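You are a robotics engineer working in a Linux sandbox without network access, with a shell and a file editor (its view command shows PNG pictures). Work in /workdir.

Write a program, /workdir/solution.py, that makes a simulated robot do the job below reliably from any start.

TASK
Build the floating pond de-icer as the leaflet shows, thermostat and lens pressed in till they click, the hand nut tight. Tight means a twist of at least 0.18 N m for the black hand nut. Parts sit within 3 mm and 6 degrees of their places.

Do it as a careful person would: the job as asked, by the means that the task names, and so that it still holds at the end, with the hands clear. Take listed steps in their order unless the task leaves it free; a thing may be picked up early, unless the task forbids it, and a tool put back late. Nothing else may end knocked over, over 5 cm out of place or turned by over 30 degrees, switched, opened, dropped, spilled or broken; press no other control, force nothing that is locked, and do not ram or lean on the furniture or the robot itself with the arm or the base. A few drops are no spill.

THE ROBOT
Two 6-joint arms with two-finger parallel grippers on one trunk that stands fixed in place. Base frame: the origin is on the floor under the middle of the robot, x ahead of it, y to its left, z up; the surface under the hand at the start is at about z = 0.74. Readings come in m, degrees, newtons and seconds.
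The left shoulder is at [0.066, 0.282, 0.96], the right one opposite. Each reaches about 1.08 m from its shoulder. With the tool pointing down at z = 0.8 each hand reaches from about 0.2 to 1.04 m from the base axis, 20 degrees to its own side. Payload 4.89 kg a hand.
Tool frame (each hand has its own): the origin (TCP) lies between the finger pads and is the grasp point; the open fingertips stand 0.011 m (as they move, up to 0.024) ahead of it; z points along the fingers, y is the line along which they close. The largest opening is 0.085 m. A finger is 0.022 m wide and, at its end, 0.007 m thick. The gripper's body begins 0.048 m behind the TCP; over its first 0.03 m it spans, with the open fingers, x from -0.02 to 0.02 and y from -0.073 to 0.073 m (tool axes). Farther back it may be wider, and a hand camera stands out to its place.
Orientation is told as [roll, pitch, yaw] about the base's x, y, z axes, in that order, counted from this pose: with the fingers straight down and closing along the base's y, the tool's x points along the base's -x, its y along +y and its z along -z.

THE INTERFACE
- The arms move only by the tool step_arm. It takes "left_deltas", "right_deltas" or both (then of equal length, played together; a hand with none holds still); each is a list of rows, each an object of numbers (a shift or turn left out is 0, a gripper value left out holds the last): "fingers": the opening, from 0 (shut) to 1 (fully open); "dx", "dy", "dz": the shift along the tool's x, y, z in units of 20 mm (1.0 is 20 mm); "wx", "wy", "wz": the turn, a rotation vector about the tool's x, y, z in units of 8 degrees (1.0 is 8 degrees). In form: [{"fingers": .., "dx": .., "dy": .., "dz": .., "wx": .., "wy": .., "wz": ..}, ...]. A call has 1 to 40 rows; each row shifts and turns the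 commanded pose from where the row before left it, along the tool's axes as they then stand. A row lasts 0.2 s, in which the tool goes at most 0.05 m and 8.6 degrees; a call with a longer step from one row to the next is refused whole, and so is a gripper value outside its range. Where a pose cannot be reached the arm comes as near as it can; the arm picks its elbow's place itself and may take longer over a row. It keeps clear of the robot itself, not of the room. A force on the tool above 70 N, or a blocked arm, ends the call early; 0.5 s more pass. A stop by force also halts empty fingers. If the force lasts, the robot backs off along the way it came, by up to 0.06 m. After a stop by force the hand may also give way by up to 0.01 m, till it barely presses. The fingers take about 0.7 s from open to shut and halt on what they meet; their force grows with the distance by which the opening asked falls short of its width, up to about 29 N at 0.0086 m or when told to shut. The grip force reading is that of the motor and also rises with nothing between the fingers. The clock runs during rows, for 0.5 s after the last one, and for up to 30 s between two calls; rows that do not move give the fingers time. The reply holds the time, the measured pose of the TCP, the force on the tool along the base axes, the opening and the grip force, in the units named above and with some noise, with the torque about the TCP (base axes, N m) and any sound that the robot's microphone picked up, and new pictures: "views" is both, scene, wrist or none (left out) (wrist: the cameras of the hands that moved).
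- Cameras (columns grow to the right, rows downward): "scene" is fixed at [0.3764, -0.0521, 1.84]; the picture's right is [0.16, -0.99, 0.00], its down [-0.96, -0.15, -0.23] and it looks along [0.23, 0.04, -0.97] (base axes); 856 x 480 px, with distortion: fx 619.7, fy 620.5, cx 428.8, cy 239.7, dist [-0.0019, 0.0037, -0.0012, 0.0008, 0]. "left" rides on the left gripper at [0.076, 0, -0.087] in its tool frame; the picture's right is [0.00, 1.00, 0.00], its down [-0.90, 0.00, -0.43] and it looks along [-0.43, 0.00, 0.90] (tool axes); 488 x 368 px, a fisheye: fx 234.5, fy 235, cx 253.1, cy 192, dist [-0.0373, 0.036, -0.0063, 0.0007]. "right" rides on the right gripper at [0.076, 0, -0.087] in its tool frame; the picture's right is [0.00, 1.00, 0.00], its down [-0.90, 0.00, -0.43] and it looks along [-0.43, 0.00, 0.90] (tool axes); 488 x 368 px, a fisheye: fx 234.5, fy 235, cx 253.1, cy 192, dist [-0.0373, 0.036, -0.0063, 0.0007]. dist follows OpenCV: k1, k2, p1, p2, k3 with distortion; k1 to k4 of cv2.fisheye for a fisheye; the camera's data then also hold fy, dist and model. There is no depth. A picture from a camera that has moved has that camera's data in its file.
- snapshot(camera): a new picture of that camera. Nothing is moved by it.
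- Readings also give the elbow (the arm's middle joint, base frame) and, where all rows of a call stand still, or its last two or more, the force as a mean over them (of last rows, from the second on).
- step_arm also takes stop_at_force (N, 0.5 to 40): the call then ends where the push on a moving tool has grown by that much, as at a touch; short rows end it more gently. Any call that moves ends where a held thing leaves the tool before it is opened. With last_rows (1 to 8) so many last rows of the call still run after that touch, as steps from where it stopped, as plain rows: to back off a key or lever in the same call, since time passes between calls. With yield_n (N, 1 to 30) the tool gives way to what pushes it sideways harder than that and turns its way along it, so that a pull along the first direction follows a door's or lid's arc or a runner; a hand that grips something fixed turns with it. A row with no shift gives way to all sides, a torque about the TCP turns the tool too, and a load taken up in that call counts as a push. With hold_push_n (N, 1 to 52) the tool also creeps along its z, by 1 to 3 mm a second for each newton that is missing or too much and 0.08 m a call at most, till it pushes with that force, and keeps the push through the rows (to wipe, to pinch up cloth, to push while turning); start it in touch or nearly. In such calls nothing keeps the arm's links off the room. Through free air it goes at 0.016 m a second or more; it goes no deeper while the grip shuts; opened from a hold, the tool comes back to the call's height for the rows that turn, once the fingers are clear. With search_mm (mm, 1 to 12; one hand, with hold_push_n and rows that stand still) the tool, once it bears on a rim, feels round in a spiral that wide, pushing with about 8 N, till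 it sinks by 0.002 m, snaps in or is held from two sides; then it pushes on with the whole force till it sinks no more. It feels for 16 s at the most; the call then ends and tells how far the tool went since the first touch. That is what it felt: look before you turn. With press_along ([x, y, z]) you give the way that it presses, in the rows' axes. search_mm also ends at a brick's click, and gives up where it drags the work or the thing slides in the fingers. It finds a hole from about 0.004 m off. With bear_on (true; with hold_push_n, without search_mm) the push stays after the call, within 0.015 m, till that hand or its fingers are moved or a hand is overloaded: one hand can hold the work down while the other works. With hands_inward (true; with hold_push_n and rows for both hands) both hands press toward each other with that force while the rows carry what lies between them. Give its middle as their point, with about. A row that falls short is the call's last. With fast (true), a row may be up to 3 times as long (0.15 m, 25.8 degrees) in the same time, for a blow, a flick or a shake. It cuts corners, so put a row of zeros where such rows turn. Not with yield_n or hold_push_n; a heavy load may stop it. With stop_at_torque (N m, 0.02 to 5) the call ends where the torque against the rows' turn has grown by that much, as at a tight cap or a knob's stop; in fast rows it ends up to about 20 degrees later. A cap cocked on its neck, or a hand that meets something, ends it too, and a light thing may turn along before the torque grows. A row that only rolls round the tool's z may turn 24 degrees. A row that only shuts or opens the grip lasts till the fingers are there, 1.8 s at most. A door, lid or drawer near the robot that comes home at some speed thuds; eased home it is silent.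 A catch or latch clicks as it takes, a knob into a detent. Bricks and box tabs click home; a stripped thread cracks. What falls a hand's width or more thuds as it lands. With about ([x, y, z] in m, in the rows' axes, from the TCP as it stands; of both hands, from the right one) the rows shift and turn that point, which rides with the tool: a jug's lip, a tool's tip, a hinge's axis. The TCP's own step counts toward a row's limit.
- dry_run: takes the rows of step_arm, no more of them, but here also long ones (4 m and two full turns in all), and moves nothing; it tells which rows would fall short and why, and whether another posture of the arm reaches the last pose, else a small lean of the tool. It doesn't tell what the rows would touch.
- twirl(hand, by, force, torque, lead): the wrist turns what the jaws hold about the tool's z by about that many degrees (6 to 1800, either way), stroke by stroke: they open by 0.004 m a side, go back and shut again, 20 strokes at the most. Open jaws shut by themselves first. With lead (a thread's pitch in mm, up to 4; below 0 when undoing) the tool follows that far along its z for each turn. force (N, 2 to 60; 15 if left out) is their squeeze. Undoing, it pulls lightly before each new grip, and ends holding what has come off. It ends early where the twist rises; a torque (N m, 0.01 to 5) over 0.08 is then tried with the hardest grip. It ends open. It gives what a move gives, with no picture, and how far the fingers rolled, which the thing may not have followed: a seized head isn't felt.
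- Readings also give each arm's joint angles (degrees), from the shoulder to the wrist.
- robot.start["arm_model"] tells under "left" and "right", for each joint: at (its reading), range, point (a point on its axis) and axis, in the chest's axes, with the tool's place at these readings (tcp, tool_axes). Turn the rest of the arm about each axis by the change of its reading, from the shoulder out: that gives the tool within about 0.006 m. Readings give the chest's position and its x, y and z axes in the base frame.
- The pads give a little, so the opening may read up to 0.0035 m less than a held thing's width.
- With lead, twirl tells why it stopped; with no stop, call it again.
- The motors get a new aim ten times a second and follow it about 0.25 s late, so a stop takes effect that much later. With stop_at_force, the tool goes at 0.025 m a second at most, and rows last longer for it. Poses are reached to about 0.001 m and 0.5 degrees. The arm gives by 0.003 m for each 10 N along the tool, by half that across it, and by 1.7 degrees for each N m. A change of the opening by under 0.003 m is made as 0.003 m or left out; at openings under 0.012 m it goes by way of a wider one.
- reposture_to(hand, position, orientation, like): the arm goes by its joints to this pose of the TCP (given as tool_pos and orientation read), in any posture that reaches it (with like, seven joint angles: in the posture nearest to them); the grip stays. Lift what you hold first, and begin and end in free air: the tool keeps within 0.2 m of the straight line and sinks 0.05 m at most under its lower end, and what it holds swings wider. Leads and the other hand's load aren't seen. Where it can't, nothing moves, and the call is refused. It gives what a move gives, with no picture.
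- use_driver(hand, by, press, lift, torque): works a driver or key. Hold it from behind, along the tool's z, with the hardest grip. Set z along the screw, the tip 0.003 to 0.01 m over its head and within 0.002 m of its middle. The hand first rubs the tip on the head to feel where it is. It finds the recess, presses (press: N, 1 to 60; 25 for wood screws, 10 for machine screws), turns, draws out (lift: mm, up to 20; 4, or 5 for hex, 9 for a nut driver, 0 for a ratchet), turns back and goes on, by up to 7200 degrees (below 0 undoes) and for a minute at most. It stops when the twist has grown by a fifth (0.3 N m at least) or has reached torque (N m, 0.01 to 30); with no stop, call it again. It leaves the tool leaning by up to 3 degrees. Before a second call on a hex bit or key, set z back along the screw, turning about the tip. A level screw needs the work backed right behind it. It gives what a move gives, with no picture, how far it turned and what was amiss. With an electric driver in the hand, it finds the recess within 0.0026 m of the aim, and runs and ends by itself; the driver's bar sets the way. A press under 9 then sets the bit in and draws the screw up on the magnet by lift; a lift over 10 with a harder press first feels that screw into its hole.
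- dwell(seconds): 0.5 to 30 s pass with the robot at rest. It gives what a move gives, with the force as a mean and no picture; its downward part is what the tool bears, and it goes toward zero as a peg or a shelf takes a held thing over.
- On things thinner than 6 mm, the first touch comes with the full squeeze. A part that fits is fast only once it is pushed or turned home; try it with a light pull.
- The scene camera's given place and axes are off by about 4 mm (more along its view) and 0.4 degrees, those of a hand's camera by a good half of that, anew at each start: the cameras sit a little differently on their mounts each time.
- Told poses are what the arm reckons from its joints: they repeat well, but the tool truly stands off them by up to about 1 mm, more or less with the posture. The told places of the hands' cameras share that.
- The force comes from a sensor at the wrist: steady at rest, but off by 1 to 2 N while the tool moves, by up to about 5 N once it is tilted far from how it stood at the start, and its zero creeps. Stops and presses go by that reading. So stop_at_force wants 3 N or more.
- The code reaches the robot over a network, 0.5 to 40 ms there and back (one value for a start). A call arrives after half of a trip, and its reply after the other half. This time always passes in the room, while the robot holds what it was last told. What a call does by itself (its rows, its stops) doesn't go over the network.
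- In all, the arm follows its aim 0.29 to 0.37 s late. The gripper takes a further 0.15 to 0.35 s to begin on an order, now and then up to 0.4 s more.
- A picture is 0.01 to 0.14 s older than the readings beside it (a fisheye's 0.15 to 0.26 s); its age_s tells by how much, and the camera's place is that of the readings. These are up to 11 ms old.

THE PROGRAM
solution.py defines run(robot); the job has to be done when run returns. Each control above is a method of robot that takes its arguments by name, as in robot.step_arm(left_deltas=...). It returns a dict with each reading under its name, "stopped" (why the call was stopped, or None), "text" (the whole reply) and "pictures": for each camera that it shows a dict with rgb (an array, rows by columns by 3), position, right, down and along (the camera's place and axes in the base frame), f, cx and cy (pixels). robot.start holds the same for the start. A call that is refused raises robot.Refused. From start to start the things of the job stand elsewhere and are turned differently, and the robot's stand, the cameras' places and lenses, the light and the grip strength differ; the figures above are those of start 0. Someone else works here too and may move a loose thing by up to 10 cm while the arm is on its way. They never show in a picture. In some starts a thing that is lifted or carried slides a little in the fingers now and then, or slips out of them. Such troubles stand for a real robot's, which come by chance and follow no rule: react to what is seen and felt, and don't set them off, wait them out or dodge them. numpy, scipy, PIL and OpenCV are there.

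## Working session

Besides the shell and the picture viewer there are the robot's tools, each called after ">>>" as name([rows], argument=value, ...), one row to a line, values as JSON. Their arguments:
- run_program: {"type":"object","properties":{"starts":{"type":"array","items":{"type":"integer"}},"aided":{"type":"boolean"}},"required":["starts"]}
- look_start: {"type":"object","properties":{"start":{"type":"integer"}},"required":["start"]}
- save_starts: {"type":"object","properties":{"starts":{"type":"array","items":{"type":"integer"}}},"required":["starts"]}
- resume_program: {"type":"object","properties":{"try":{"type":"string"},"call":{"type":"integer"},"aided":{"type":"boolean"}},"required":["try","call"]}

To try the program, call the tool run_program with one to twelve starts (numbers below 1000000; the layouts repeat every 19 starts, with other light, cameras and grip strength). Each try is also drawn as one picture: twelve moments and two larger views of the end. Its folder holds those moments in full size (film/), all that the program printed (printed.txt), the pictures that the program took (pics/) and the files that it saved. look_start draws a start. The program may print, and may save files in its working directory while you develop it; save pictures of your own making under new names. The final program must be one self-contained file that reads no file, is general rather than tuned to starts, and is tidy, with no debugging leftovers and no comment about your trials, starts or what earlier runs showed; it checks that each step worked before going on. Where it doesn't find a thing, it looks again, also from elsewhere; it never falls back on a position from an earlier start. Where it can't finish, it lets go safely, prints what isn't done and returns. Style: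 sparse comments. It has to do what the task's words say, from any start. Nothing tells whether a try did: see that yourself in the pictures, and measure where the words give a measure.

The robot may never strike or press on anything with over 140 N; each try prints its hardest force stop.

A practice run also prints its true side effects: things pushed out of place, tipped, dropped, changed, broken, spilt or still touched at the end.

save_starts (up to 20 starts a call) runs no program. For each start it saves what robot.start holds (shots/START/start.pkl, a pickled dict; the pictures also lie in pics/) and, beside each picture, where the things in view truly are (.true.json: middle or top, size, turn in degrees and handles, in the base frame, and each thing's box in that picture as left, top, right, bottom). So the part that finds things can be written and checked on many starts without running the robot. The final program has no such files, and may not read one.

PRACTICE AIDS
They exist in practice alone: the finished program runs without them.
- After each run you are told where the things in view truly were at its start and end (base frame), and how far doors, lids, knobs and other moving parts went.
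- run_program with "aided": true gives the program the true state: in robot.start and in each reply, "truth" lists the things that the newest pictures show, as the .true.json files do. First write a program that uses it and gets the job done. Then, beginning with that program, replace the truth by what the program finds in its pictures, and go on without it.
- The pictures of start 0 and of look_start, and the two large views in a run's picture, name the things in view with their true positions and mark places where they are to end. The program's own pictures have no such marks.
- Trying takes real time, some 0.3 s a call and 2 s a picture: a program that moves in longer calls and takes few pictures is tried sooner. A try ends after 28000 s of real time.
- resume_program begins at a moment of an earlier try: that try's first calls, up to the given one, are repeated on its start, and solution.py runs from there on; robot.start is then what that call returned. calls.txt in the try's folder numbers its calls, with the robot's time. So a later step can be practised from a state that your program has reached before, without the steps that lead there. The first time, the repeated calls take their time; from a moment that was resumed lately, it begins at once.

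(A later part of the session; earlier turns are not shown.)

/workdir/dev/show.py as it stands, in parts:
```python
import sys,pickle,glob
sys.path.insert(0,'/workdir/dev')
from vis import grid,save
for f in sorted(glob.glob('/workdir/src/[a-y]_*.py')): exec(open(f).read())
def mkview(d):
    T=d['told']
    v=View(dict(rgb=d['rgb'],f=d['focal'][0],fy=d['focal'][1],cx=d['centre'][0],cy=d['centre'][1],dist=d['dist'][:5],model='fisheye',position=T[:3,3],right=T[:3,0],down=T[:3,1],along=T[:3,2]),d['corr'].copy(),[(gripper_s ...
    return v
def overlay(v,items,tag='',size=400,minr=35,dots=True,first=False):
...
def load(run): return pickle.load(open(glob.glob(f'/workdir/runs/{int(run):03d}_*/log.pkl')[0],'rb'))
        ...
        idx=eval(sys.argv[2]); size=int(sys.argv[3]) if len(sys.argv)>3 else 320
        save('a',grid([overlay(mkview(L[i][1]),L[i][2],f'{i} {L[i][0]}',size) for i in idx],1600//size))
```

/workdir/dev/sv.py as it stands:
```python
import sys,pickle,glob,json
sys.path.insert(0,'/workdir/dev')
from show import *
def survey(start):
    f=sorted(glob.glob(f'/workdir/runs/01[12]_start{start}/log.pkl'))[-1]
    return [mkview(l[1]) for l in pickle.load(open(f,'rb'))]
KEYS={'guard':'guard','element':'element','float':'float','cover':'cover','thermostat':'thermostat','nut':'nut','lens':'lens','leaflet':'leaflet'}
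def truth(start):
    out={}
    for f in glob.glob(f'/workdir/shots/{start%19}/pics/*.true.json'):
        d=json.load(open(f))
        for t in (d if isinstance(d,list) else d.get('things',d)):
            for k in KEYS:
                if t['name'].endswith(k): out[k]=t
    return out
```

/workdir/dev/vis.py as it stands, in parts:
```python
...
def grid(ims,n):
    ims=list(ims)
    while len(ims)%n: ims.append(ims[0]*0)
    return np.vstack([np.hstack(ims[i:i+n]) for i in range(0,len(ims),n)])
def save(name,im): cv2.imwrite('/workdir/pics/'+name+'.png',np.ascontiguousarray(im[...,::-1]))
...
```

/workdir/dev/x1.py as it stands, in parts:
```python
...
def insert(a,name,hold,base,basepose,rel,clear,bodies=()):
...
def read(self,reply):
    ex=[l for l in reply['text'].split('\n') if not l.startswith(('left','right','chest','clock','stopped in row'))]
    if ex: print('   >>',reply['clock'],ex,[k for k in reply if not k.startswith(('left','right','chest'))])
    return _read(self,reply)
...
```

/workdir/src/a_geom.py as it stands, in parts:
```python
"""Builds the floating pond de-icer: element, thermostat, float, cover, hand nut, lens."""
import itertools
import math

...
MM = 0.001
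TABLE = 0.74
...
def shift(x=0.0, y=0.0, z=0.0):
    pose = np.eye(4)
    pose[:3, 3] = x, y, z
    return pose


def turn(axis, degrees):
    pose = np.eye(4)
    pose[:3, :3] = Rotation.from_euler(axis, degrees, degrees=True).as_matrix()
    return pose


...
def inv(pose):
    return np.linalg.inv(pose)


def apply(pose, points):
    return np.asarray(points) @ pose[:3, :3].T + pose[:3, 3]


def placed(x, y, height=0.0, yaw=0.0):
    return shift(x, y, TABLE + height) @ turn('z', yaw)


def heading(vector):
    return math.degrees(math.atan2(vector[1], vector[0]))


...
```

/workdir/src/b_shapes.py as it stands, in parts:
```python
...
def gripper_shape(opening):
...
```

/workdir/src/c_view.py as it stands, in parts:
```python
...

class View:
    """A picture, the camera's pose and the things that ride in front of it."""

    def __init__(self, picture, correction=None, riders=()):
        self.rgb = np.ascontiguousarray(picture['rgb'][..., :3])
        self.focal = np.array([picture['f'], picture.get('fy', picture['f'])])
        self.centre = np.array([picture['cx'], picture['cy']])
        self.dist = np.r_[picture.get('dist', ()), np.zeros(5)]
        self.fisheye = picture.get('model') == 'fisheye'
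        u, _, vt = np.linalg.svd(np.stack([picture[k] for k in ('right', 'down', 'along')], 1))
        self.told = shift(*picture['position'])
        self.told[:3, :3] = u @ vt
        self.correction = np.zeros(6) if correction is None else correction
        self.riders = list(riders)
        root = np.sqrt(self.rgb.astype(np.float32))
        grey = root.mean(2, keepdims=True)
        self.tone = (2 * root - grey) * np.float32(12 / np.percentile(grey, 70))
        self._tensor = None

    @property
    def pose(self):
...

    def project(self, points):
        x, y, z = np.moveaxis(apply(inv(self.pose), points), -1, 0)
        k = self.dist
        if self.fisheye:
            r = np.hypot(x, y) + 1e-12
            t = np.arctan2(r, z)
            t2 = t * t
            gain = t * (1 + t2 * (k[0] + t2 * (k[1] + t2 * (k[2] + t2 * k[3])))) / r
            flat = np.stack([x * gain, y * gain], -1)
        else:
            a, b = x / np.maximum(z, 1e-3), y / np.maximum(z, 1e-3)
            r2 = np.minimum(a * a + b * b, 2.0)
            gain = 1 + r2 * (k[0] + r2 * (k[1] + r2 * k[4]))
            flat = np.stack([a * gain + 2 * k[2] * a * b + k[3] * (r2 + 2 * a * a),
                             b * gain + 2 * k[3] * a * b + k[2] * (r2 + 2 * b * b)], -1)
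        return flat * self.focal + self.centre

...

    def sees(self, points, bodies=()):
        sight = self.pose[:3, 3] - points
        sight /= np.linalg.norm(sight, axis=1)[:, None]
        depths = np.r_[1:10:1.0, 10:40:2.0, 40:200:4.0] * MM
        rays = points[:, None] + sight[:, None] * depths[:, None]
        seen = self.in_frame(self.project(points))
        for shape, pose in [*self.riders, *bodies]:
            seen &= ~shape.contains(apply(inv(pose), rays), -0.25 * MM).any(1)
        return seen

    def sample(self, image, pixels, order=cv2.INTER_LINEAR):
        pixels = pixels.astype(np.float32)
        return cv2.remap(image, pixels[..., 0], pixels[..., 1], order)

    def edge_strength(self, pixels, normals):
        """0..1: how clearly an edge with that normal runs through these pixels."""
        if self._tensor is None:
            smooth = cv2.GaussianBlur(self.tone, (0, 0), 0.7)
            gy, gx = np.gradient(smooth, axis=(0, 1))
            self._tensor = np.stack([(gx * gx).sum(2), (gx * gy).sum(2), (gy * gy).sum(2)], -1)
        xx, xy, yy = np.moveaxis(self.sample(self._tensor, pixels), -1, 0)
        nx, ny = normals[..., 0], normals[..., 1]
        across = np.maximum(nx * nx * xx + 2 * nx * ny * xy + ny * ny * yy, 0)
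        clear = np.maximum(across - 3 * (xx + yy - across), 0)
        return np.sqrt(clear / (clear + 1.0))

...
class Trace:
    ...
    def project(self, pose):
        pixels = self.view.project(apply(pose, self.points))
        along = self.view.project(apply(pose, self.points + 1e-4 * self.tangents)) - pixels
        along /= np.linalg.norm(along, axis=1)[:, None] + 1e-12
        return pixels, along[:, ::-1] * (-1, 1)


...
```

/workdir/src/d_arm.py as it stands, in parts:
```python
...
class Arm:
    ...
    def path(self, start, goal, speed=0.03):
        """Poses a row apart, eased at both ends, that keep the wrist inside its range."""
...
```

View /workdir/pics/a.png

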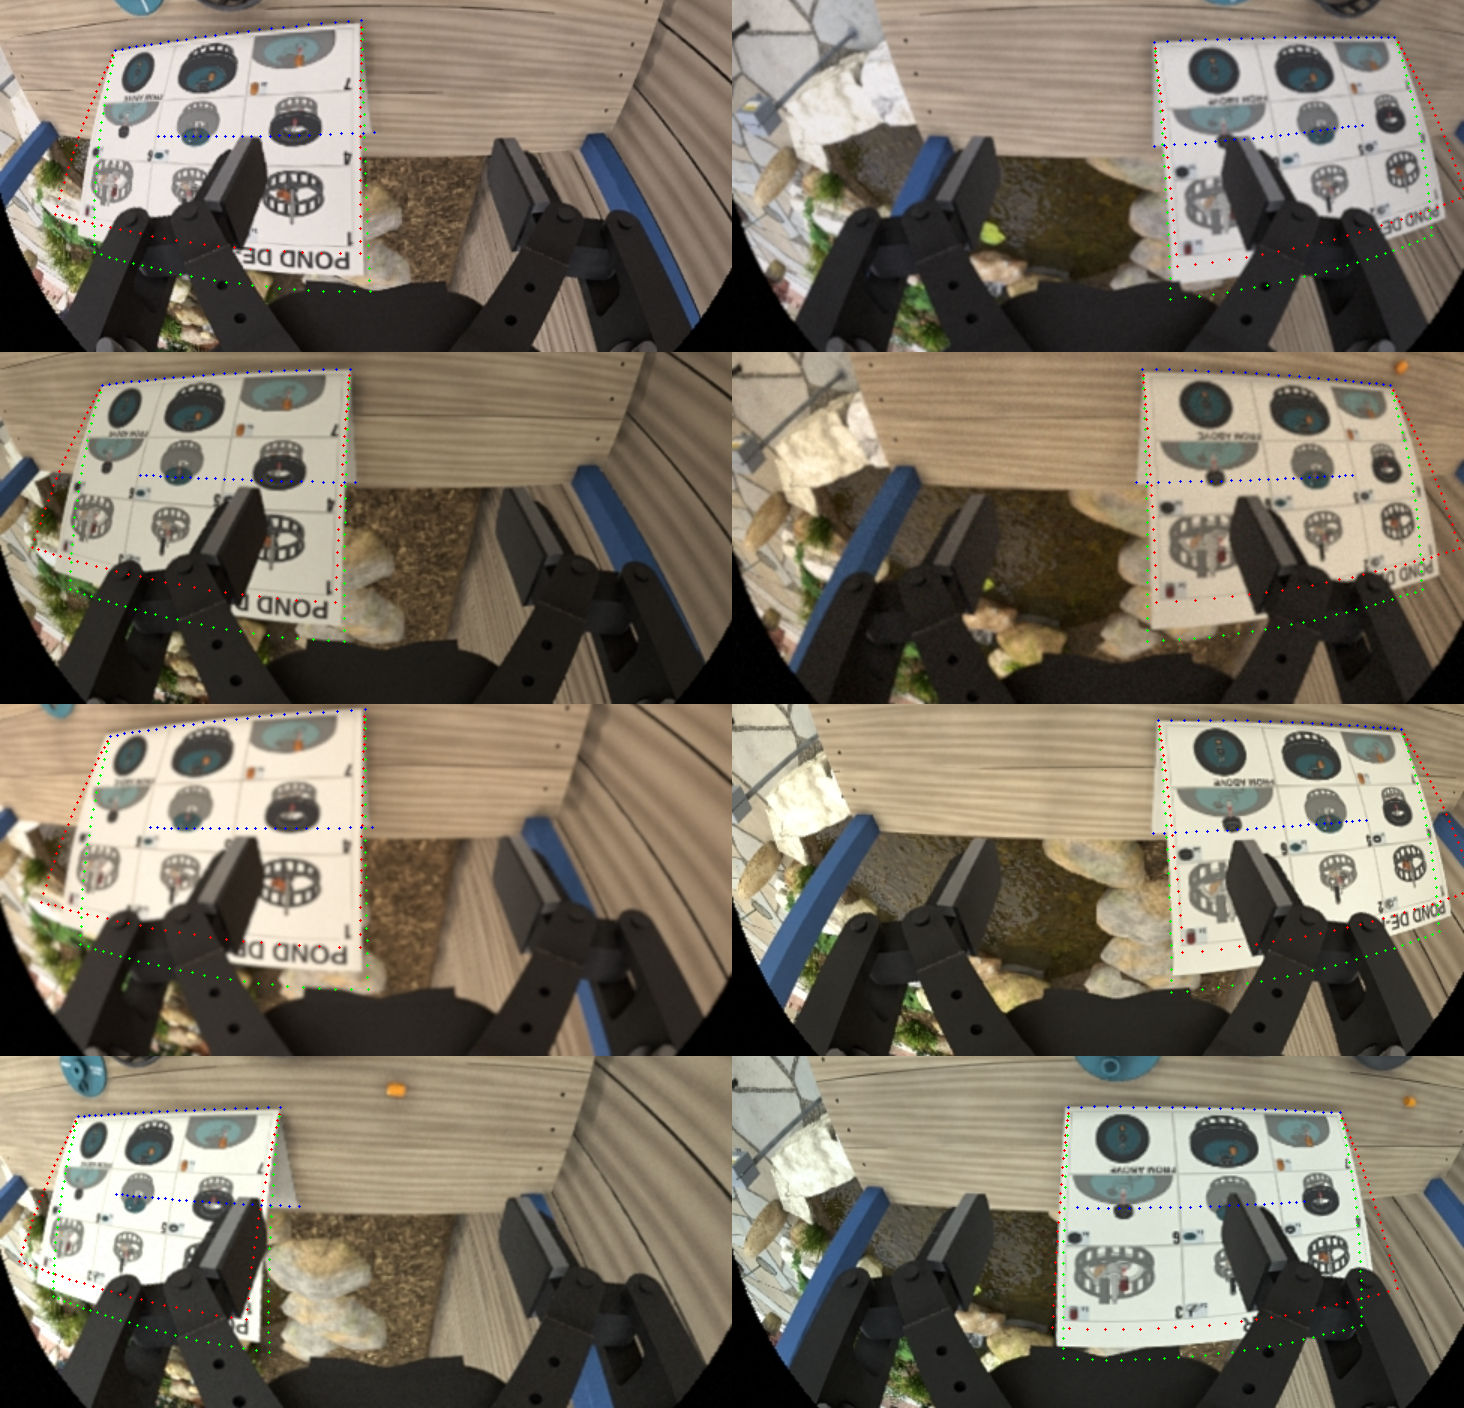

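```bash
cd /workdir; python - <<'EOF'
import sys; sys.path.insert(0,'/workdir/dev')
from show import *
ims=[]
L=load(3)
for i in (16,17,18,20,21,24,25,26,27,30,34,35): ims.append(overlay(mkview(L[i][1]),L[i][2][:1],f'{i} {L[i][0]}',260,dots=False))
for r in (5,6,7):
    try:
        L=load(r); print(r,[(i,l[0],l[2][0][0]) for i,l in enumerate(L)])
        for i,l in enumerate(L):
            if l[2][0][0]=='lens' and len(ims)<30: ims.append(overlay(mkview(l[1]),l[2][:1],f'{r} {i} {l[0]}',260,dots=False))
    except Exception as e: print(r,repr(e))
save('a',grid(ims,6))
EOF
ls runs/00[5-7]*/
```

```text
runs/005_start10/:
calls.txt
film
film.png
log.pkl
pics
printed.txt
solution.py

runs/006_start10/:
calls.txt
film
film.png
log.pkl
pics
printed.txt
solution.py

runs/007_start10/:
calls.txt
film
film.png
log.pkl
pics
printed.txt
solution.pyTraceback (most recent call last):
  File "<stdin>", line 5, in <module>
  File "/workdir/dev/show.py", line 6, in mkview
    T=d['told']
      ~^^^^^^^^
TypeError: string indices must be integers, not 'str'
```

View /workdir/pics/a.png

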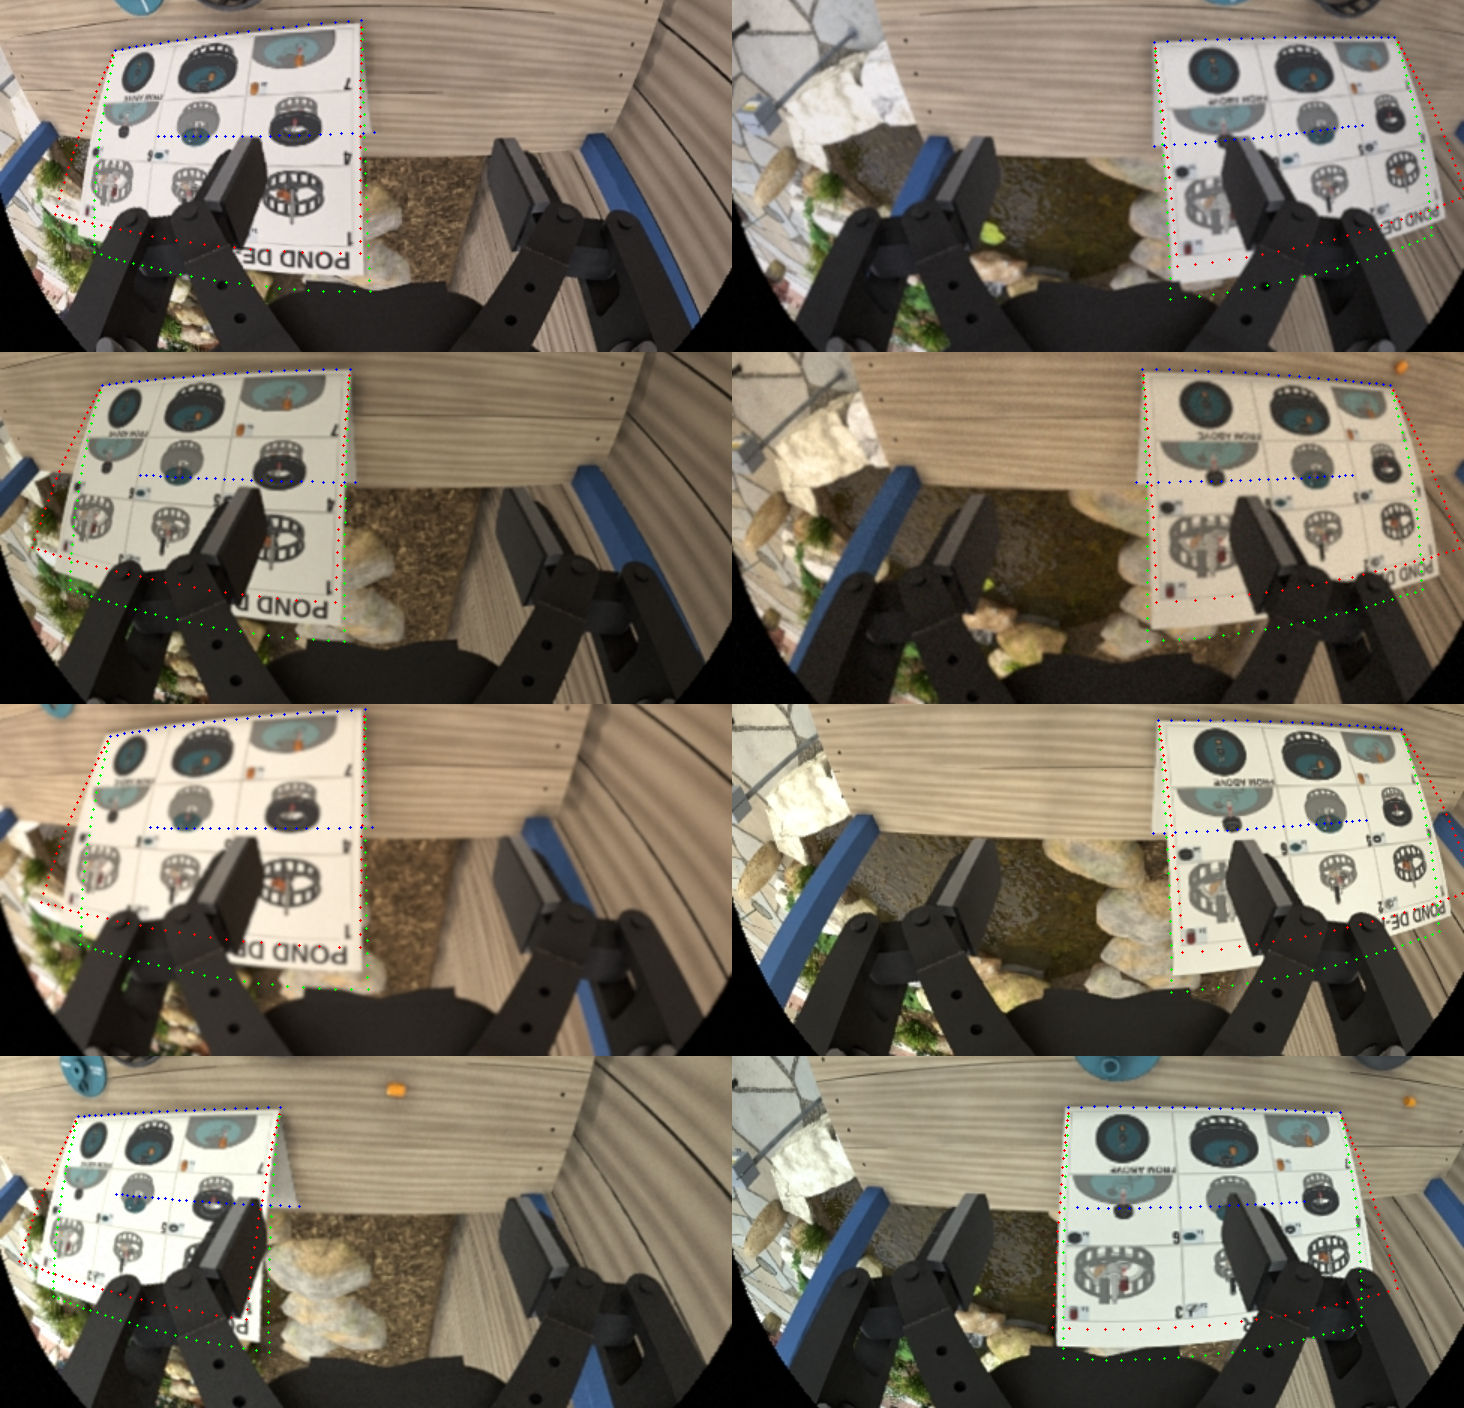

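```bash
cd /workdir; python - <<'EOF'
import sys; sys.path.insert(0,'/workdir/dev')
from show import *
ims=[]
L=load(5)
for i in (16,17,18,20,21,24,25,26,27,30,34,35): ims.append(overlay(mkview(L[i][1]),L[i][2][:1],f'{i} {L[i][0]}',230,dots=False))
L=load(7)
for i,l in enumerate(L):
    if l[2] and l[2][0][0]=='lens' and l[0]!='insert' and len(ims)<30: ims.append(overlay(mkview(l[1]),l[2][:1],f'{i} {l[0]}',230,dots=False))
save('b',grid(ims,6))
EOF
```

```text
(no output)
```

View /workdir/pics/b.png

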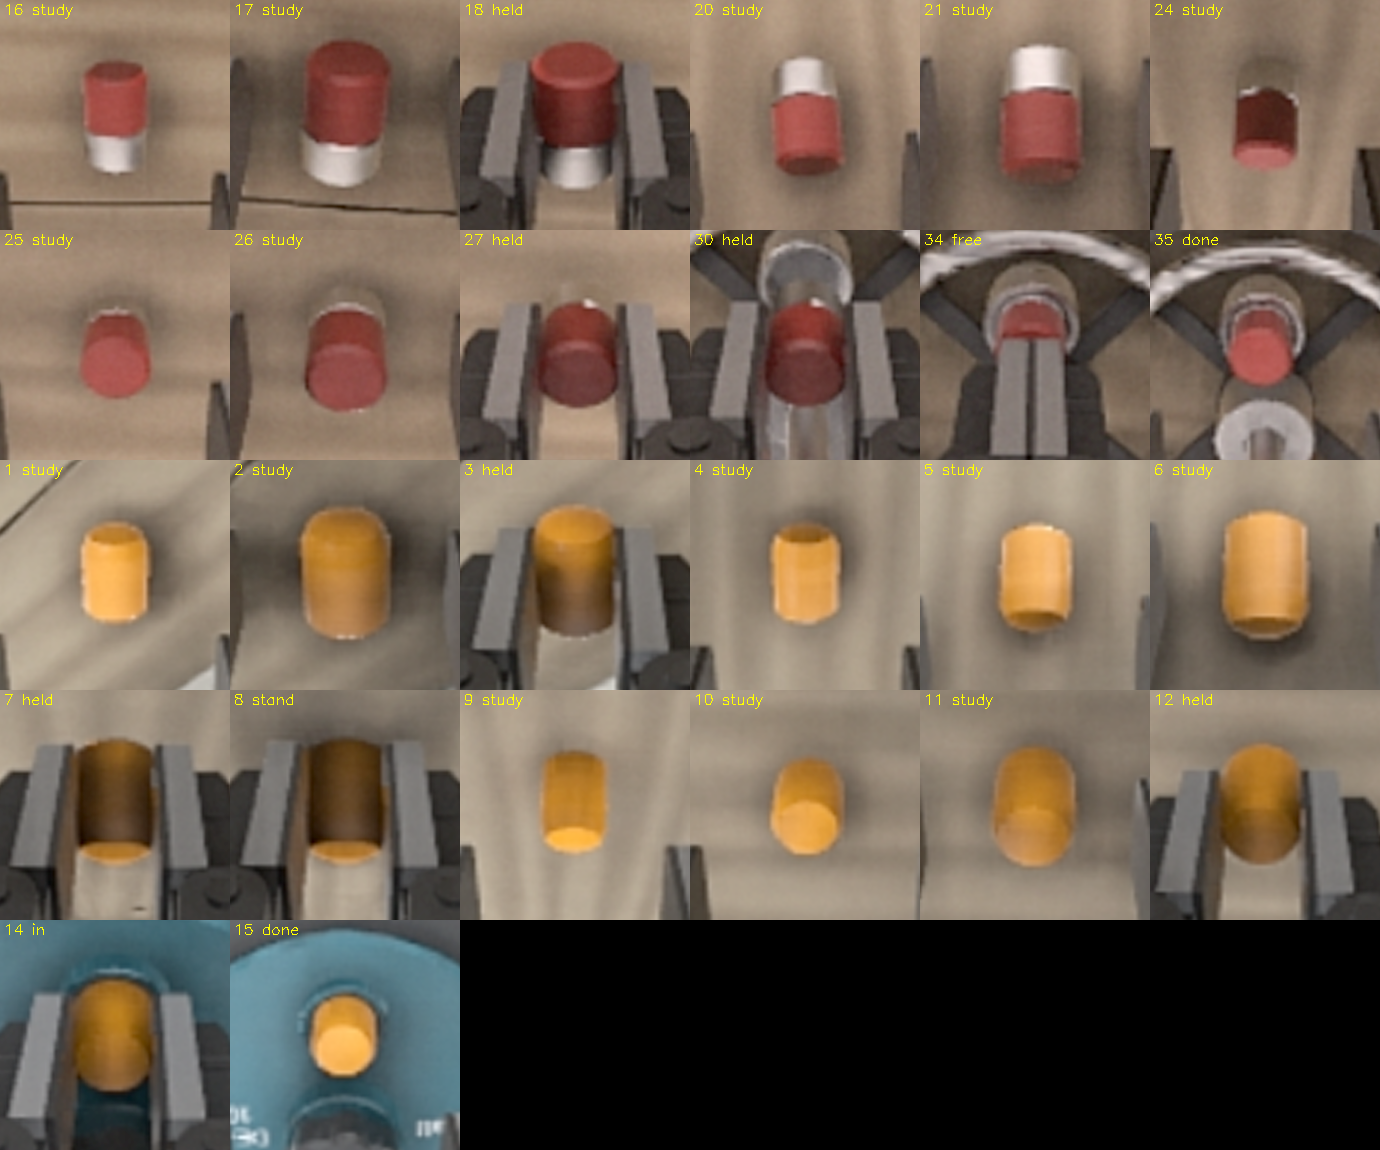

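```bash
cd /workdir; python - <<'EOF'
s=open('src/c_view.py').read()
s=s.replace('''    def __init__(self, picture, correction=None, riders=()):
        self.rgb = np.ascontiguousarray(picture['rgb'][..., :3])
        self.focal = np.array([picture['f'], picture.get('fy', picture['f'])])
        self.centre = np.array([picture['cx'], picture['cy']])
        self.dist = np.r_[picture.get('dist', ()), np.zeros(5)]
        self.fisheye = picture.get('model') == 'fisheye'
''','''    def __init__(self, picture, correction, gripper, wood=None):
        self.rgb = np.ascontiguousarray(picture['rgb'][..., :3])
        self.focal = np.array([picture['f'], picture['fy']])
        self.centre = np.array([picture['cx'], picture['cy']])
        self.dist = picture['dist']
''')
s=s.replace('''        self.correction = np.zeros(6) if correction is None else correction
        self.riders = list(riders)
''','''        self.correction, self.gripper, self.wood = correction, gripper, wood
''')
s=s.replace('''        self._tensor = None

''','''
''')
a=s.index('    def project(self, points):'); b=s.index('    def sees(')
s=s[:a]+'''    def project(self, points):
        x, y, z = np.moveaxis(apply(inv(self.pose), points), -1, 0)
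        r = np.hypot(x, y) + 1e-12
        t = np.arctan2(r, z)
        gain = t * np.polyval([*self.dist[3::-1], 1.0], t * t) / r
        return np.stack([x * gain, y * gain], -1) * self.focal + self.centre

    def in_frame(self, pixels):
        height, width = self.rgb.shape[:2]
        return (((pixels > 3) & (pixels < (width - 4, height - 4))).all(-1)
                & (np.linalg.norm(pixels - self.centre, axis=-1) < 1.02 * self.focal[0]))

'''+s[b:]
s=s.replace("[*self.riders, *bodies]","[self.gripper, *bodies]")
s=s.replace('''    def edge_strength(self, pixels, normals):
        """0..1: how clearly an edge with that normal runs through these pixels."""
        if self._tensor is None:
            smooth = cv2.GaussianBlur(self.tone, (0, 0), 0.7)
            gy, gx = np.gradient(smooth, axis=(0, 1))
            self._tensor = np.stack([(gx * gx).sum(2), (gx * gy).sum(2), (gy * gy).sum(2)], -1)
        xx, xy, yy = np.moveaxis(self.sample(self._tensor, pixels), -1, 0)
''','''    @functools.cached_property
    def unhidden(self):
        """1 where the picture shows something other than the gripper."""
        rows, columns = np.indices(self.rgb.shape[:2])
        mask = self.in_frame(np.stack([columns, rows], -1)).astype(np.uint8)
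        shape, pose = self.gripper
        for low, high in shape.boxes:
            points = np.array(list(itertools.product(*np.linspace(low, high, 6).T)))
            pixels = self.project(apply(pose, points)).round().astype(np.int32)
            cv2.fillConvexPoly(mask, cv2.convexHull(pixels), 0)
        return mask.astype(np.float32)

    @functools.cached_property
    def hues(self):
        """Log of red over green, of green over blue, and of the brightness."""
        rgb = cv2.GaussianBlur(self.rgb.astype(np.float32), (0, 0), 0.6) + 8
        return np.log(np.dstack([rgb[..., :2] / rgb[..., 1:], rgb.mean(2)]))

    def wood_hue(self):
        """The hue of the table top, which fills most of what lies below the camera."""
        points = grid(self.pose[:2, 3] + (0.1, 0), 0.2, 0.01, 0)
        pixels = self.project(points)
        return np.median(self.sample(self.hues, pixels)[self.sample(self.unhidden, pixels) > 0.9], 0)[:2]

    @functools.cached_property
    def paints(self):
        """0..1 for each pixel and kind of surface, judged against the wood."""
        a, b, level = np.moveaxis(self.hues - np.float32([*self.wood, 0]), -1, 0)
        wood = ramp(np.hypot(a, b), 0.12, 0.06)
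        lit = (wood > 0.5) & (self.unhidden > 0)
        level = level - (np.median(level[lit]) if lit.sum() > 2000 else np.percentile(level, 80))
        teal, warm = ramp(-a, 0.2, 0.35), ramp(a + b, 0.15, 0.4)
        grey = ramp(-a - b, 0.07, 0.18) * (1 - teal)
        return {'wood': wood * ramp(level, -0.7, -0.45), 'teal': teal, 'grey': grey,
                'dark': grey * ramp(-level, 0.15, 0.35), 'light': grey * ramp(level, -0.2, 0.05),
                'red': ramp(a - b, 0.15, 0.35) * ramp(a, 0.05, 0.15) * ramp(b, 0.2, 0.1),
                'amber': warm * ramp(b - a, -0.1, 0.03), 'orange': warm * ramp(np.abs(a - b - 0.08), 0.3, 0.15)}

    @functools.cached_property
    def tensor(self):
        gy, gx = np.gradient(cv2.GaussianBlur(self.tone, (0, 0), 0.7), axis=(0, 1))
        return np.stack([(gx * gx).sum(2), (gx * gy).sum(2), (gy * gy).sum(2)], -1)

    def edge_strength(self, pixels, normals):
        """0..1: how clearly an edge with that normal runs through these pixels."""
        xx, xy, yy = np.moveaxis(self.sample(self.tensor, pixels), -1, 0)
''')
s=s.replace('''class View:
    """A picture, the camera's pose and the things that ride in front of it."""
''','''def ramp(values, zero, one):
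    return np.clip((values - zero) / (one - zero), 0, 1)


def grid(centre, half, step, height):
    """Level grid of points; x runs down the rows."""
    steps = np.arange(-round(half / step), round(half / step) + 1) * step
    return np.stack(np.broadcast_arrays(centre[0] + steps[:, None], centre[1] + steps, TABLE + height), -1)


class View:
    """A hand camera's picture, with the camera's pose and the gripper in front of it."""
''')
open('src/c_view.py','w').write(s)
s=open('src/a_geom.py').read()
s=s.replace("import itertools\n","import functools\nimport itertools\n")
open('src/a_geom.py','w').write(s)
s=open('dev/show.py').read()
s=s.replace("d['corr'].copy(),[(gripper_shape(d.get('opening',.016)),p) for p in d['riders']])","d['corr'].copy(),(gripper_shape(d.get('opening',.016)),d['riders'][0]),d.get('wood'))")
open('dev/show.py','w').write(s)
s=open('dev/sv.py').read()
s=s.replace("    return [mkview(l[1]) for l in pickle.load(open(f,'rb'))]","    V=[mkview(l[1]) for l in pickle.load(open(f,'rb'))]\n    for i,v in enumerate(V): v.wood=V[i%2].wood_hue()\n    return V")
open('dev/sv.py','w').write(s)
EOF
cat > src/c_z_find.py <<'EOF'
# ---------------------------------------------------------------- finding things by colour

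def band(inner, outer):
    return lambda x, y: (np.hypot(x, y) >= inner) & (np.hypot(x, y) <= outer)


def strip(near, far, inner, outer):
    return lambda x, y: (x >= near) & (x <= far) & (np.abs(y) >= inner) & (np.abs(y) <= outer)


# paint, height and region (mm), and the share of the region that has this paint at least
PATTERNS = {
    'leaflet': [('light', 5, strip(3, 12, 0, 205), 0.8), ('wood', 0, strip(-14, -5, 0, 205), 0.7),
                ('light', 5, strip(3, 12, 185, 205), 0.8), ('wood', 0, strip(-4, 12, 220, 240), 0.7),
                ('grey', 70, strip(20, 70, 0, 190), 0.6)],
    'float': [('dark', 32, band(52, 78), 0.85), ('wood', 10, band(0, 25), 0.5), ('wood', 20, band(98, 106), 0.6)],
    'guard': [('dark', 32, band(65, 73), 0.7), ('orange', 10, band(15, 42), 0.08), ('wood', 32, band(82, 90), 0.5)],
    'cover': [('teal', 5, band(0, 55), 0.7), ('wood', 5, band(64, 70), 0.6)],
    'element': [('grey', 5, band(48, 55), 0.6), ('grey', 20, band(0, 13), 0.6), ('wood', 5, band(61, 68), 0.7),
                ('light', 5, band(48, 55), 0.15), ('wood', 5, band(20, 42), 0.25)],
    'nut': [('dark', 15, band(0, 13), 0.75), ('wood', 10, band(25, 31), 0.75)],
    'thermostat': [('red', 10, band(0, 6), 0.5), ('wood', 10, band(22, 28), 0.6)],
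    'lens': [('amber', 10, band(0, 7), 0.6), ('wood', 10, band(20, 26), 0.6)],
}


class Chart:
    """The table from above, merged from some views."""

    CELL = 3 * MM

    def __init__(self, views, centre, half):
        self.views, self.centre, self.half = views, centre, half
        self.points = grid(centre, half, self.CELL, 0)
        self.layers = {}

    def layer(self, paint, height):
        """The paint at that height, times how well each cell is seen; and the latter."""
        if height not in self.layers:
            points = self.points + (0, 0, height * MM)
            self.layers[height] = []
            for view in self.views:
                sight = view.pose[:3, 3] - points
                distance = np.linalg.norm(sight, axis=2)
                pixels = view.project(points).astype(np.float32)
                weight = view.sample(view.unhidden, pixels) * (sight[..., 2] / distance) ** 2 / distance ** 2
                self.layers[height].append((view, pixels, weight.astype(np.float32)))
        total = sum(weight for _, _, weight in self.layers[height])
        merged = sum(view.sample(view.paints[paint], pixels) * weight for view, pixels, weight in self.layers[height])
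        return merged / np.maximum(total, 0.3), np.minimum(total / 0.3, 1)

    def find(self, name, taken=(), yaws=(0,)):
        """The likeliest pose of a thing away from the taken (pose, radius) discs, and a score near 1 if it is there."""
        best = (None, 0.0)
        reach = 0.25 if name == 'leaflet' else 0.11
        layers = [self.layer(paint, height) for paint, height, _, _ in PATTERNS[name]]
        free = np.ones(self.points.shape[:2], np.float32)
        for pose, radius in taken:
            free[np.linalg.norm(self.points[..., :2] - pose[:2, 3], axis=2) < radius] = 0
        for yaw in yaws:
            x, y, _ = np.moveaxis(apply(turn('z', -yaw), grid((0, 0), reach, self.CELL, 0)) / MM, -1, 0)
            score = free
            for (paint, seen), (_, _, region, share) in zip(layers, PATTERNS[name]):
                kernel = np.float32(region(x, y) / region(x, y).sum())
                have, shown = (cv2.filter2D(image, -1, kernel, borderType=cv2.BORDER_CONSTANT) for image in (paint, seen))
                ratio = have / np.maximum(shown, 0.5) / share
                score = score * np.minimum(ratio, 0.85 + 0.15 * ratio)
            cell = np.unravel_index(score.argmax(), score.shape)
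            if score[cell] > best[1]:
                best = placed(*self.points[cell][:2], 0, yaw), float(score[cell])
        return best


EOF
cat > dev/t_find.py <<'EOF'
import sys,time; sys.path.insert(0,'/workdir/dev')
from sv import *
ims=[]
for s in range(19,38):
    V=survey(s); T=truth(s); t0=time.process_time()
    C=Chart(V[:4],(.7,0),.7); line=f'{s} '
    for n in PATTERNS:
        p,sc=C.find(n,yaws=range(-12,13,2) if n=='leaflet' else (0,))
        if n=='leaflet': line+=f'leaf({p[0,3]:.3f},{p[1,3]:.3f},{heading(p[:3,0]):.0f}) {sc:.2f}/{C.find(n,[(p,.1)])[1]:.2f} '; continue
        e=np.linalg.norm(p[:2,3]-T[n]['centre'][:2])*1000
        line+=f'{n[:4]} {e:.0f}mm {sc:.2f}/{C.find(n,[(p,.05)])[1]:.2f} | '
    print(line,round(time.process_time()-t0,1),np.round([V[i].wood_hue()-V[0].wood for i in (2,4)],2).ravel())
    w,seen=C.layer('wood',0); ims.append(cv2.resize(np.uint8(np.dstack([w,w,seen])*255)[::-1,::-1],(300,300),interpolation=cv2.INTER_AREA))
save('a',grid_(ims,5))
EOF
sed -i 's/^from vis import grid,save/from vis import grid as grid_,save/; s/save(.a.,grid(/save("a",grid_(/' dev/show.py; python dev/t_find.py
```

```text
19 leaf(0.835,-0.033,2) 1.27/0.46 floa 8mm 1.24/0.51 | guar 1mm 1.35/0.30 | cove 1mm 1.14/0.86 | elem 1mm 2.36/1.37 | nut 2mm 1.09/1.04 | ther 5mm 1.26/0.14 | lens 4mm 1.20/0.80 |  2.8 [-0.    0.    0.    0.01]
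20 leaf(0.952,-0.048,0) 1.29/0.54 floa 4mm 1.24/0.80 | guar 5mm 1.39/0.26 | cove 4mm 1.14/0.72 | elem 4mm 2.04/1.17 | nut 5mm 1.09/1.01 | ther 10mm 1.21/0.21 | lens 1mm 1.20/0.81 |  2.7 [-0. -0.  0.  0.]
21 leaf(0.949,-0.003,0) 1.27/0.55 floa 6mm 1.23/0.68 | guar 4mm 1.40/0.25 | cove 5mm 1.15/0.69 | elem 4mm 2.05/1.38 | nut 4mm 1.09/1.02 | ther 3mm 1.25/0.10 | lens 2mm 1.18/1.08 |  2.7 [-0.  0.  0.  0.]
22 leaf(0.898,-0.048,0) 1.25/0.50 floa 4mm 1.15/0.68 | guar 2mm 1.39/0.30 | cove 3mm 1.15/0.84 | elem 2mm 2.25/1.39 | nut 3mm 1.09/0.85 | ther 3mm 1.25/0.08 | lens 4mm 1.19/0.88 |  2.7 [-0.01 -0.   -0.    0.  ]
23 leaf(0.925,0.147,-6) 1.29/0.34 floa 5mm 1.25/0.54 | guar 4mm 1.41/0.24 | cove 2mm 1.15/0.90 | elem 3mm 2.02/1.28 | nut 3mm 1.09/0.86 | ther 7mm 1.24/0.04 | lens 2mm 1.20/1.02 |  2.8 [-0.  0.  0.  0.]
24 leaf(0.901,-0.051,0) 1.27/0.51 floa 6mm 1.22/0.64 | guar 3mm 1.44/0.37 | cove 4mm 1.15/0.91 | elem 4mm 2.07/1.36 | nut 2mm 1.10/0.87 | ther 1mm 1.26/0.33 | lens 5mm 1.20/0.68 |  2.8 [-0. -0.  0.  0.]
25 leaf(0.946,0.096,0) 1.27/0.54 floa 7mm 1.22/0.55 | guar 9mm 1.39/0.36 | cove 9mm 1.16/0.67 | elem 6mm 1.98/1.19 | nut 8mm 1.09/0.94 | ther 15mm 1.24/0.02 | lens 9mm 1.21/0.91 |  2.8 [-0. -0. -0.  0.]
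26 leaf(0.871,0.015,4) 1.27/0.37 floa 2mm 1.26/0.57 | guar 3mm 1.43/0.34 | cove 1mm 1.15/1.02 | elem 1mm 2.09/1.31 | nut 2mm 1.10/0.90 | ther 5mm 1.25/0.20 | lens 2mm 1.20/0.69 |  2.7 [-0.  0.  0.  0.]
27 leaf(0.952,-0.105,0) 1.28/0.52 floa 4mm 1.24/0.70 | guar 5mm 1.36/0.23 | cove 4mm 1.15/0.74 | elem 3mm 2.27/1.25 | nut 1mm 1.09/1.00 | ther 4mm 1.26/0.02 | lens 2mm 1.20/0.75 |  2.7 [-0. -0.  0.  0.]
28 leaf(1.000,0.099,0) 1.29/0.56 floa 4mm 1.20/0.52 | guar 1mm 1.39/0.31 | cove 3mm 1.15/0.66 | elem 1mm 2.29/1.24 | nut 5mm 1.10/0.97 | ther 7mm 1.26/0.05 | lens 9mm 1.20/0.86 |  2.7 [0. 0. 0. 0.]
29 leaf(0.853,0.003,0) 1.26/0.50 floa 6mm 1.26/0.50 | guar 2mm 1.42/0.30 | cove 3mm 1.15/0.99 | elem 3mm 2.42/1.52 | nut 1mm 1.09/1.03 | ther 5mm 1.26/0.13 | lens 3mm 1.20/0.77 |  2.7 [-0.    0.01  0.    0.01]
30 leaf(0.901,-0.102,0) 1.28/0.54 floa 2mm 1.25/0.67 | guar 3mm 1.45/0.34 | cove 4mm 1.15/0.72 | elem 4mm 2.33/1.33 | nut 4mm 1.10/0.84 | ther 7mm 1.26/0.41 | lens 2mm 1.20/0.62 |  2.7 [-0. -0. -0.  0.]
31 leaf(0.892,-0.096,0) 1.27/0.53 floa 4mm 1.17/0.62 | guar 4mm 1.35/0.31 | cove 6mm 1.14/0.72 | elem 3mm 2.31/1.32 | nut 5mm 1.10/0.92 | ther 2mm 1.25/0.22 | lens 4mm 1.21/0.66 |  2.8 [-0.01 -0.   -0.    0.  ]
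32 leaf(0.946,-0.024,2) 1.29/0.57 floa 6mm 1.19/0.72 | guar 1mm 1.43/0.28 | cove 5mm 1.15/0.67 | elem 2mm 2.13/1.50 | nut 4mm 1.09/1.01 | ther 6mm 1.26/0.18 | lens 6mm 1.12/0.95 |  2.7 [-0.  0.  0.  0.]
33 leaf(0.949,0.099,0) 1.28/0.55 floa 2mm 1.24/0.53 | guar 1mm 1.43/0.32 | cove 3mm 1.15/0.67 | elem 0mm 2.13/1.21 | nut 3mm 1.09/0.93 | ther 6mm 1.25/0.01 | lens 2mm 1.19/0.89 |  2.6 [-0. -0.  0.  0.]
34 leaf(0.850,-0.054,0) 1.26/0.52 floa 0mm 1.24/0.53 | guar 2mm 1.43/0.31 | cove 4mm 1.15/0.91 | elem 3mm 2.21/1.24 | nut 4mm 1.10/1.03 | ther 5mm 1.26/0.28 | lens 4mm 1.19/0.81 |  2.6 [-0.   -0.    0.    0.01]
35 leaf(0.799,0.003,0) 1.25/0.49 floa 7mm 1.25/0.43 | guar 1mm 1.41/0.30 | cove 3mm 1.15/1.03 | elem 3mm 2.07/1.30 | nut 3mm 1.09/0.90 | ther 4mm 1.26/0.19 | lens 2mm 1.20/0.79 |  2.7 [0. 0. 0. 0.]
36 leaf(0.934,0.051,2) 1.30/0.51 floa 9mm 1.21/0.59 | guar 4mm 1.39/0.22 | cove 1mm 1.15/0.81 | elem 1mm 2.08/1.29 | nut 0mm 1.10/0.87 | ther 6mm 1.24/0.02 | lens 3mm 1.20/0.89 |  2.6 [-0. -0. -0.  0.]
37 leaf(0.841,0.015,2) 1.26/0.41 floa 3mm 1.25/0.50 | guar 3mm 1.37/0.25 | cove 4mm 1.15/0.72 | elem 0mm 2.11/1.36 | nut 3mm 1.10/1.04 | ther 6mm 1.26/0.14 | lens 3mm 1.19/0.80 |  2.6 [-0. -0. -0.  0.]
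```

```bash
cd /workdir; cat > dev/t_find.py <<'EOF'
import sys,time; sys.path.insert(0,'/workdir/dev')
from sv import *
ims=[]
RAD=dict(float=.09,guard=.075,cover=.06,element=.057,nut=.018,thermostat=.012,lens=.012)
for s in range(19,38):
    V=survey(s); T=truth(s); t0=time.process_time()
    C=Chart(V[:4],(.7,0),.7); line=f'{s} '
    L,_=C.find('leaflet',yaws=range(-12,13,2))
    taken=[(L@shift(x,y),.06) for x in (.05,.12,.2,.28) for y in np.linspace(-.16,.16,5)]
    for n in RAD:
        oth=taken+[(placed(*T[m]['centre'][:2]),RAD[m]+RAD[n]*.7) for m in RAD if m!=n]
        p,sc=C.find(n,oth)
        vals=[]
        i,j=np.round((p[:2,3]-C.points[0,0,:2])/C.CELL).astype(int)
        x,y,_=np.moveaxis((C.points-p[:3,3])/MM,-1,0)
        for paint,h,reg,sh in PATTERNS[n]: vals.append(round(float(C.layer(paint,h)[0][reg(x,y)].mean()),2))
        q,s2=C.find(n,oth+[(p,RAD[n]+.02)])
        line+=f'{n[:4]} {sc:.2f}/{s2:.2f}'+(f'@{np.round(q[:2,3],2)}' if s2>.6 else '')+(f'{vals}' if n in ('element','nut') else '')+' | '
    print(line)
    w,seen=C.layer('wood',0); ims.append(cv2.resize(np.uint8(np.dstack([w,w,seen])*255)[::-1,::-1],(300,300),interpolation=cv2.INTER_AREA))
save('a',grid_(ims,5))
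EOF
python dev/t_find.py
```

```text
19 floa 1.24/0.48 | guar 1.35/0.12 | cove 1.14/0.86@[1.07 0.58] | elem 2.36/1.37@[ 0.24 -0.56][0.84, 0.99, 0.99, 0.72, 0.61] | nut 1.09/1.04@[0.24 0.21][0.98, 0.98] | ther 1.26/0.14 | lens 1.20/0.80@[ 1.06 -0.35] | 
20 floa 1.24/0.80@[0.25 0.26] | guar 1.39/0.12 | cove 1.14/0.72@[ 1.14 -0.7 ] | elem 2.04/1.17@[ 0.28 -0.39][0.79, 0.94, 0.96, 0.58, 0.57] | nut 1.09/1.01@[1.11 0.52][0.96, 0.98] | ther 1.21/0.21 | lens 1.20/0.81@[ 1.16 -0.52] | 
21 floa 1.23/0.68@[0.26 0.26] | guar 1.40/0.08 | cove 1.15/0.69@[1.17 0.62] | elem 2.05/1.38@[ 0.97 -0.65][0.81, 1.0, 0.96, 0.62, 0.49] | nut 1.09/1.02@[1.11 0.55][0.95, 1.0] | ther 1.25/0.10 | lens 1.18/1.08@[ 1.15 -0.49] | 
22 floa 1.15/0.68@[0.23 0.26] | guar 1.39/0.09 | cove 1.15/0.84@[ 1.1  -0.69] | elem 2.25/1.39@[ 0.23 -0.39][0.84, 0.98, 1.0, 0.69, 0.56] | nut 1.09/0.85@[ 0.28 -0.24][0.95, 1.0] | ther 1.25/0.08 | lens 1.19/0.88@[ 1.11 -0.58] | 
23 floa 1.25/0.54 | guar 1.41/0.12 | cove 1.15/0.90@[1.15 0.69] | elem 2.02/1.28@[ 0.28 -0.37][0.76, 0.93, 0.98, 0.57, 0.57] | nut 1.09/0.86@[ 1.12 -0.51][0.94, 1.0] | ther 1.24/0.00 | lens 1.20/1.02@[ 1.16 -0.28] | 
24 floa 1.22/0.64@[0.23 0.26] | guar 1.44/0.06 | cove 1.15/0.91@[ 1.09 -0.7 ] | elem 2.07/1.36@[ 0.23 -0.39][0.79, 0.94, 0.99, 0.57, 0.6] | nut 1.10/0.87@[ 0.28 -0.23][0.98, 0.99] | ther 1.26/0.33 | lens 1.20/0.68@[ 1.1  -0.35] | 
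25 floa 1.22/0.55 | guar 1.39/0.14 | cove 1.16/0.44 | elem 1.98/1.19@[ 0.28 -0.34][0.72, 0.92, 0.97, 0.55, 0.59] | nut 1.09/0.84@[ 1.1  -0.48][0.94, 0.99] | ther 1.24/0.00 | lens 1.21/0.91@[ 1.15 -0.31] | 
26 floa 1.26/0.57 | guar 1.43/0.14 | cove 1.15/1.02@[1.1  0.69] | elem 2.09/1.31@[ 0.24 -0.35][0.76, 0.98, 0.99, 0.56, 0.63] | nut 1.10/0.90@[0.29 0.23][0.98, 1.0] | ther 1.25/0.20 | lens 1.20/0.69@[ 1.11 -0.48] | 
27 floa 1.24/0.70@[0.25 0.25] | guar 1.36/0.09 | cove 1.15/0.74@[1.17 0.55] | elem 2.27/1.19@[ 0.28 -0.4 ][0.8, 1.0, 0.99, 0.67, 0.61] | nut 1.09/1.00@[1.11 0.46][0.95, 0.98] | ther 1.26/0.01 | lens 1.20/0.75@[ 1.16 -0.56] | 
28 floa 1.20/0.48 | guar 1.39/0.19 | cove 1.15/0.49 | elem 2.29/1.17@[ 0.28 -0.34][0.82, 1.0, 0.98, 0.66, 0.63] | nut 1.10/0.97@[ 1.16 -0.47][0.97, 1.0] | ther 1.26/0.00 | lens 1.20/0.86@[ 1.23 -0.18] | 
29 floa 1.26/0.48 | guar 1.42/0.06 | cove 1.15/0.99@[1.08 0.67] | elem 2.42/1.52@[ 0.24 -0.55][0.87, 1.0, 0.98, 0.72, 0.65] | nut 1.09/1.03@[ 0.24 -0.21][0.96, 1.0] | ther 1.26/0.13 | lens 1.20/0.77@[ 1.06 -0.33] | 
30 floa 1.25/0.67@[0.23 0.26] | guar 1.45/0.07 | cove 1.15/0.72@[1.15 0.58] | elem 2.33/1.33@[ 0.28 -0.62][0.86, 0.97, 0.99, 0.7, 0.61] | nut 1.10/0.82@[0.23 0.32][0.98, 0.99] | ther 1.26/0.41 | lens 1.20/0.61@[ 1.11 -0.37] | 
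31 floa 1.17/0.62@[0.23 0.25] | guar 1.35/0.07 | cove 1.14/0.72@[1.15 0.59] | elem 2.31/1.32@[ 0.28 -0.62][0.84, 1.0, 0.98, 0.67, 0.64] | nut 1.10/0.92@[1.06 0.46][0.98, 0.99] | ther 1.25/0.22 | lens 1.21/0.66@[ 1.1  -0.38] | 
32 floa 1.19/0.72@[0.26 0.27] | guar 1.43/0.08 | cove 1.15/0.67@[1.17 0.62] | elem 2.13/1.50@[ 0.98 -0.65][0.78, 0.97, 0.98, 0.63, 0.56] | nut 1.09/1.01@[1.11 0.56][0.96, 0.99] | ther 1.26/0.18 | lens 1.12/0.95@[ 1.15 -0.5 ] | 
33 floa 1.24/0.53 | guar 1.43/0.11 | cove 1.15/0.43 | elem 2.13/1.21@[ 0.28 -0.34][0.79, 0.95, 0.98, 0.61, 0.6] | nut 1.09/0.93@[ 1.11 -0.46][0.96, 1.0] | ther 1.25/0.00 | lens 1.19/0.89@[ 1.15 -0.28] | 
34 floa 1.24/0.48 | guar 1.43/0.08 | cove 1.15/0.91@[ 1.04 -0.7 ] | elem 2.21/1.24@[ 0.23 -0.52][0.84, 0.98, 0.97, 0.67, 0.55] | nut 1.10/1.03@[0.23 0.2 ][0.98, 0.99] | ther 1.26/0.28 | lens 1.19/0.81@[ 1.05 -0.35] | 
35 floa 1.25/0.40 | guar 1.41/0.14 | cove 1.15/1.03@[1.05 0.7 ] | elem 2.07/1.30@[ 0.59 -0.65][0.81, 0.95, 0.98, 0.6, 0.55] | nut 1.09/0.52[0.93, 0.99] | ther 1.26/0.19 | lens 1.20/0.79@[ 1.25 -0.24] | 
36 floa 1.21/0.59 | guar 1.39/0.11 | cove 1.15/0.81@[1.17 0.65] | elem 2.08/1.29@[1.2  0.52][0.77, 0.97, 0.97, 0.56, 0.62] | nut 1.10/0.87@[ 1.12 -0.53][0.98, 0.99] | ther 1.24/0.00 | lens 1.20/0.89@[ 1.16 -0.5 ] | 
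37 floa 1.25/0.47 | guar 1.37/0.09 | cove 1.15/0.72@[1.05 0.53] | elem 2.11/1.36@[ 0.23 -0.54][0.8, 0.96, 0.98, 0.67, 0.48] | nut 1.10/1.04@[ 0.24 -0.21][0.99, 1.0] | ther 1.26/0.14 | lens 1.19/0.80@[ 1.05 -0.38] | 
```

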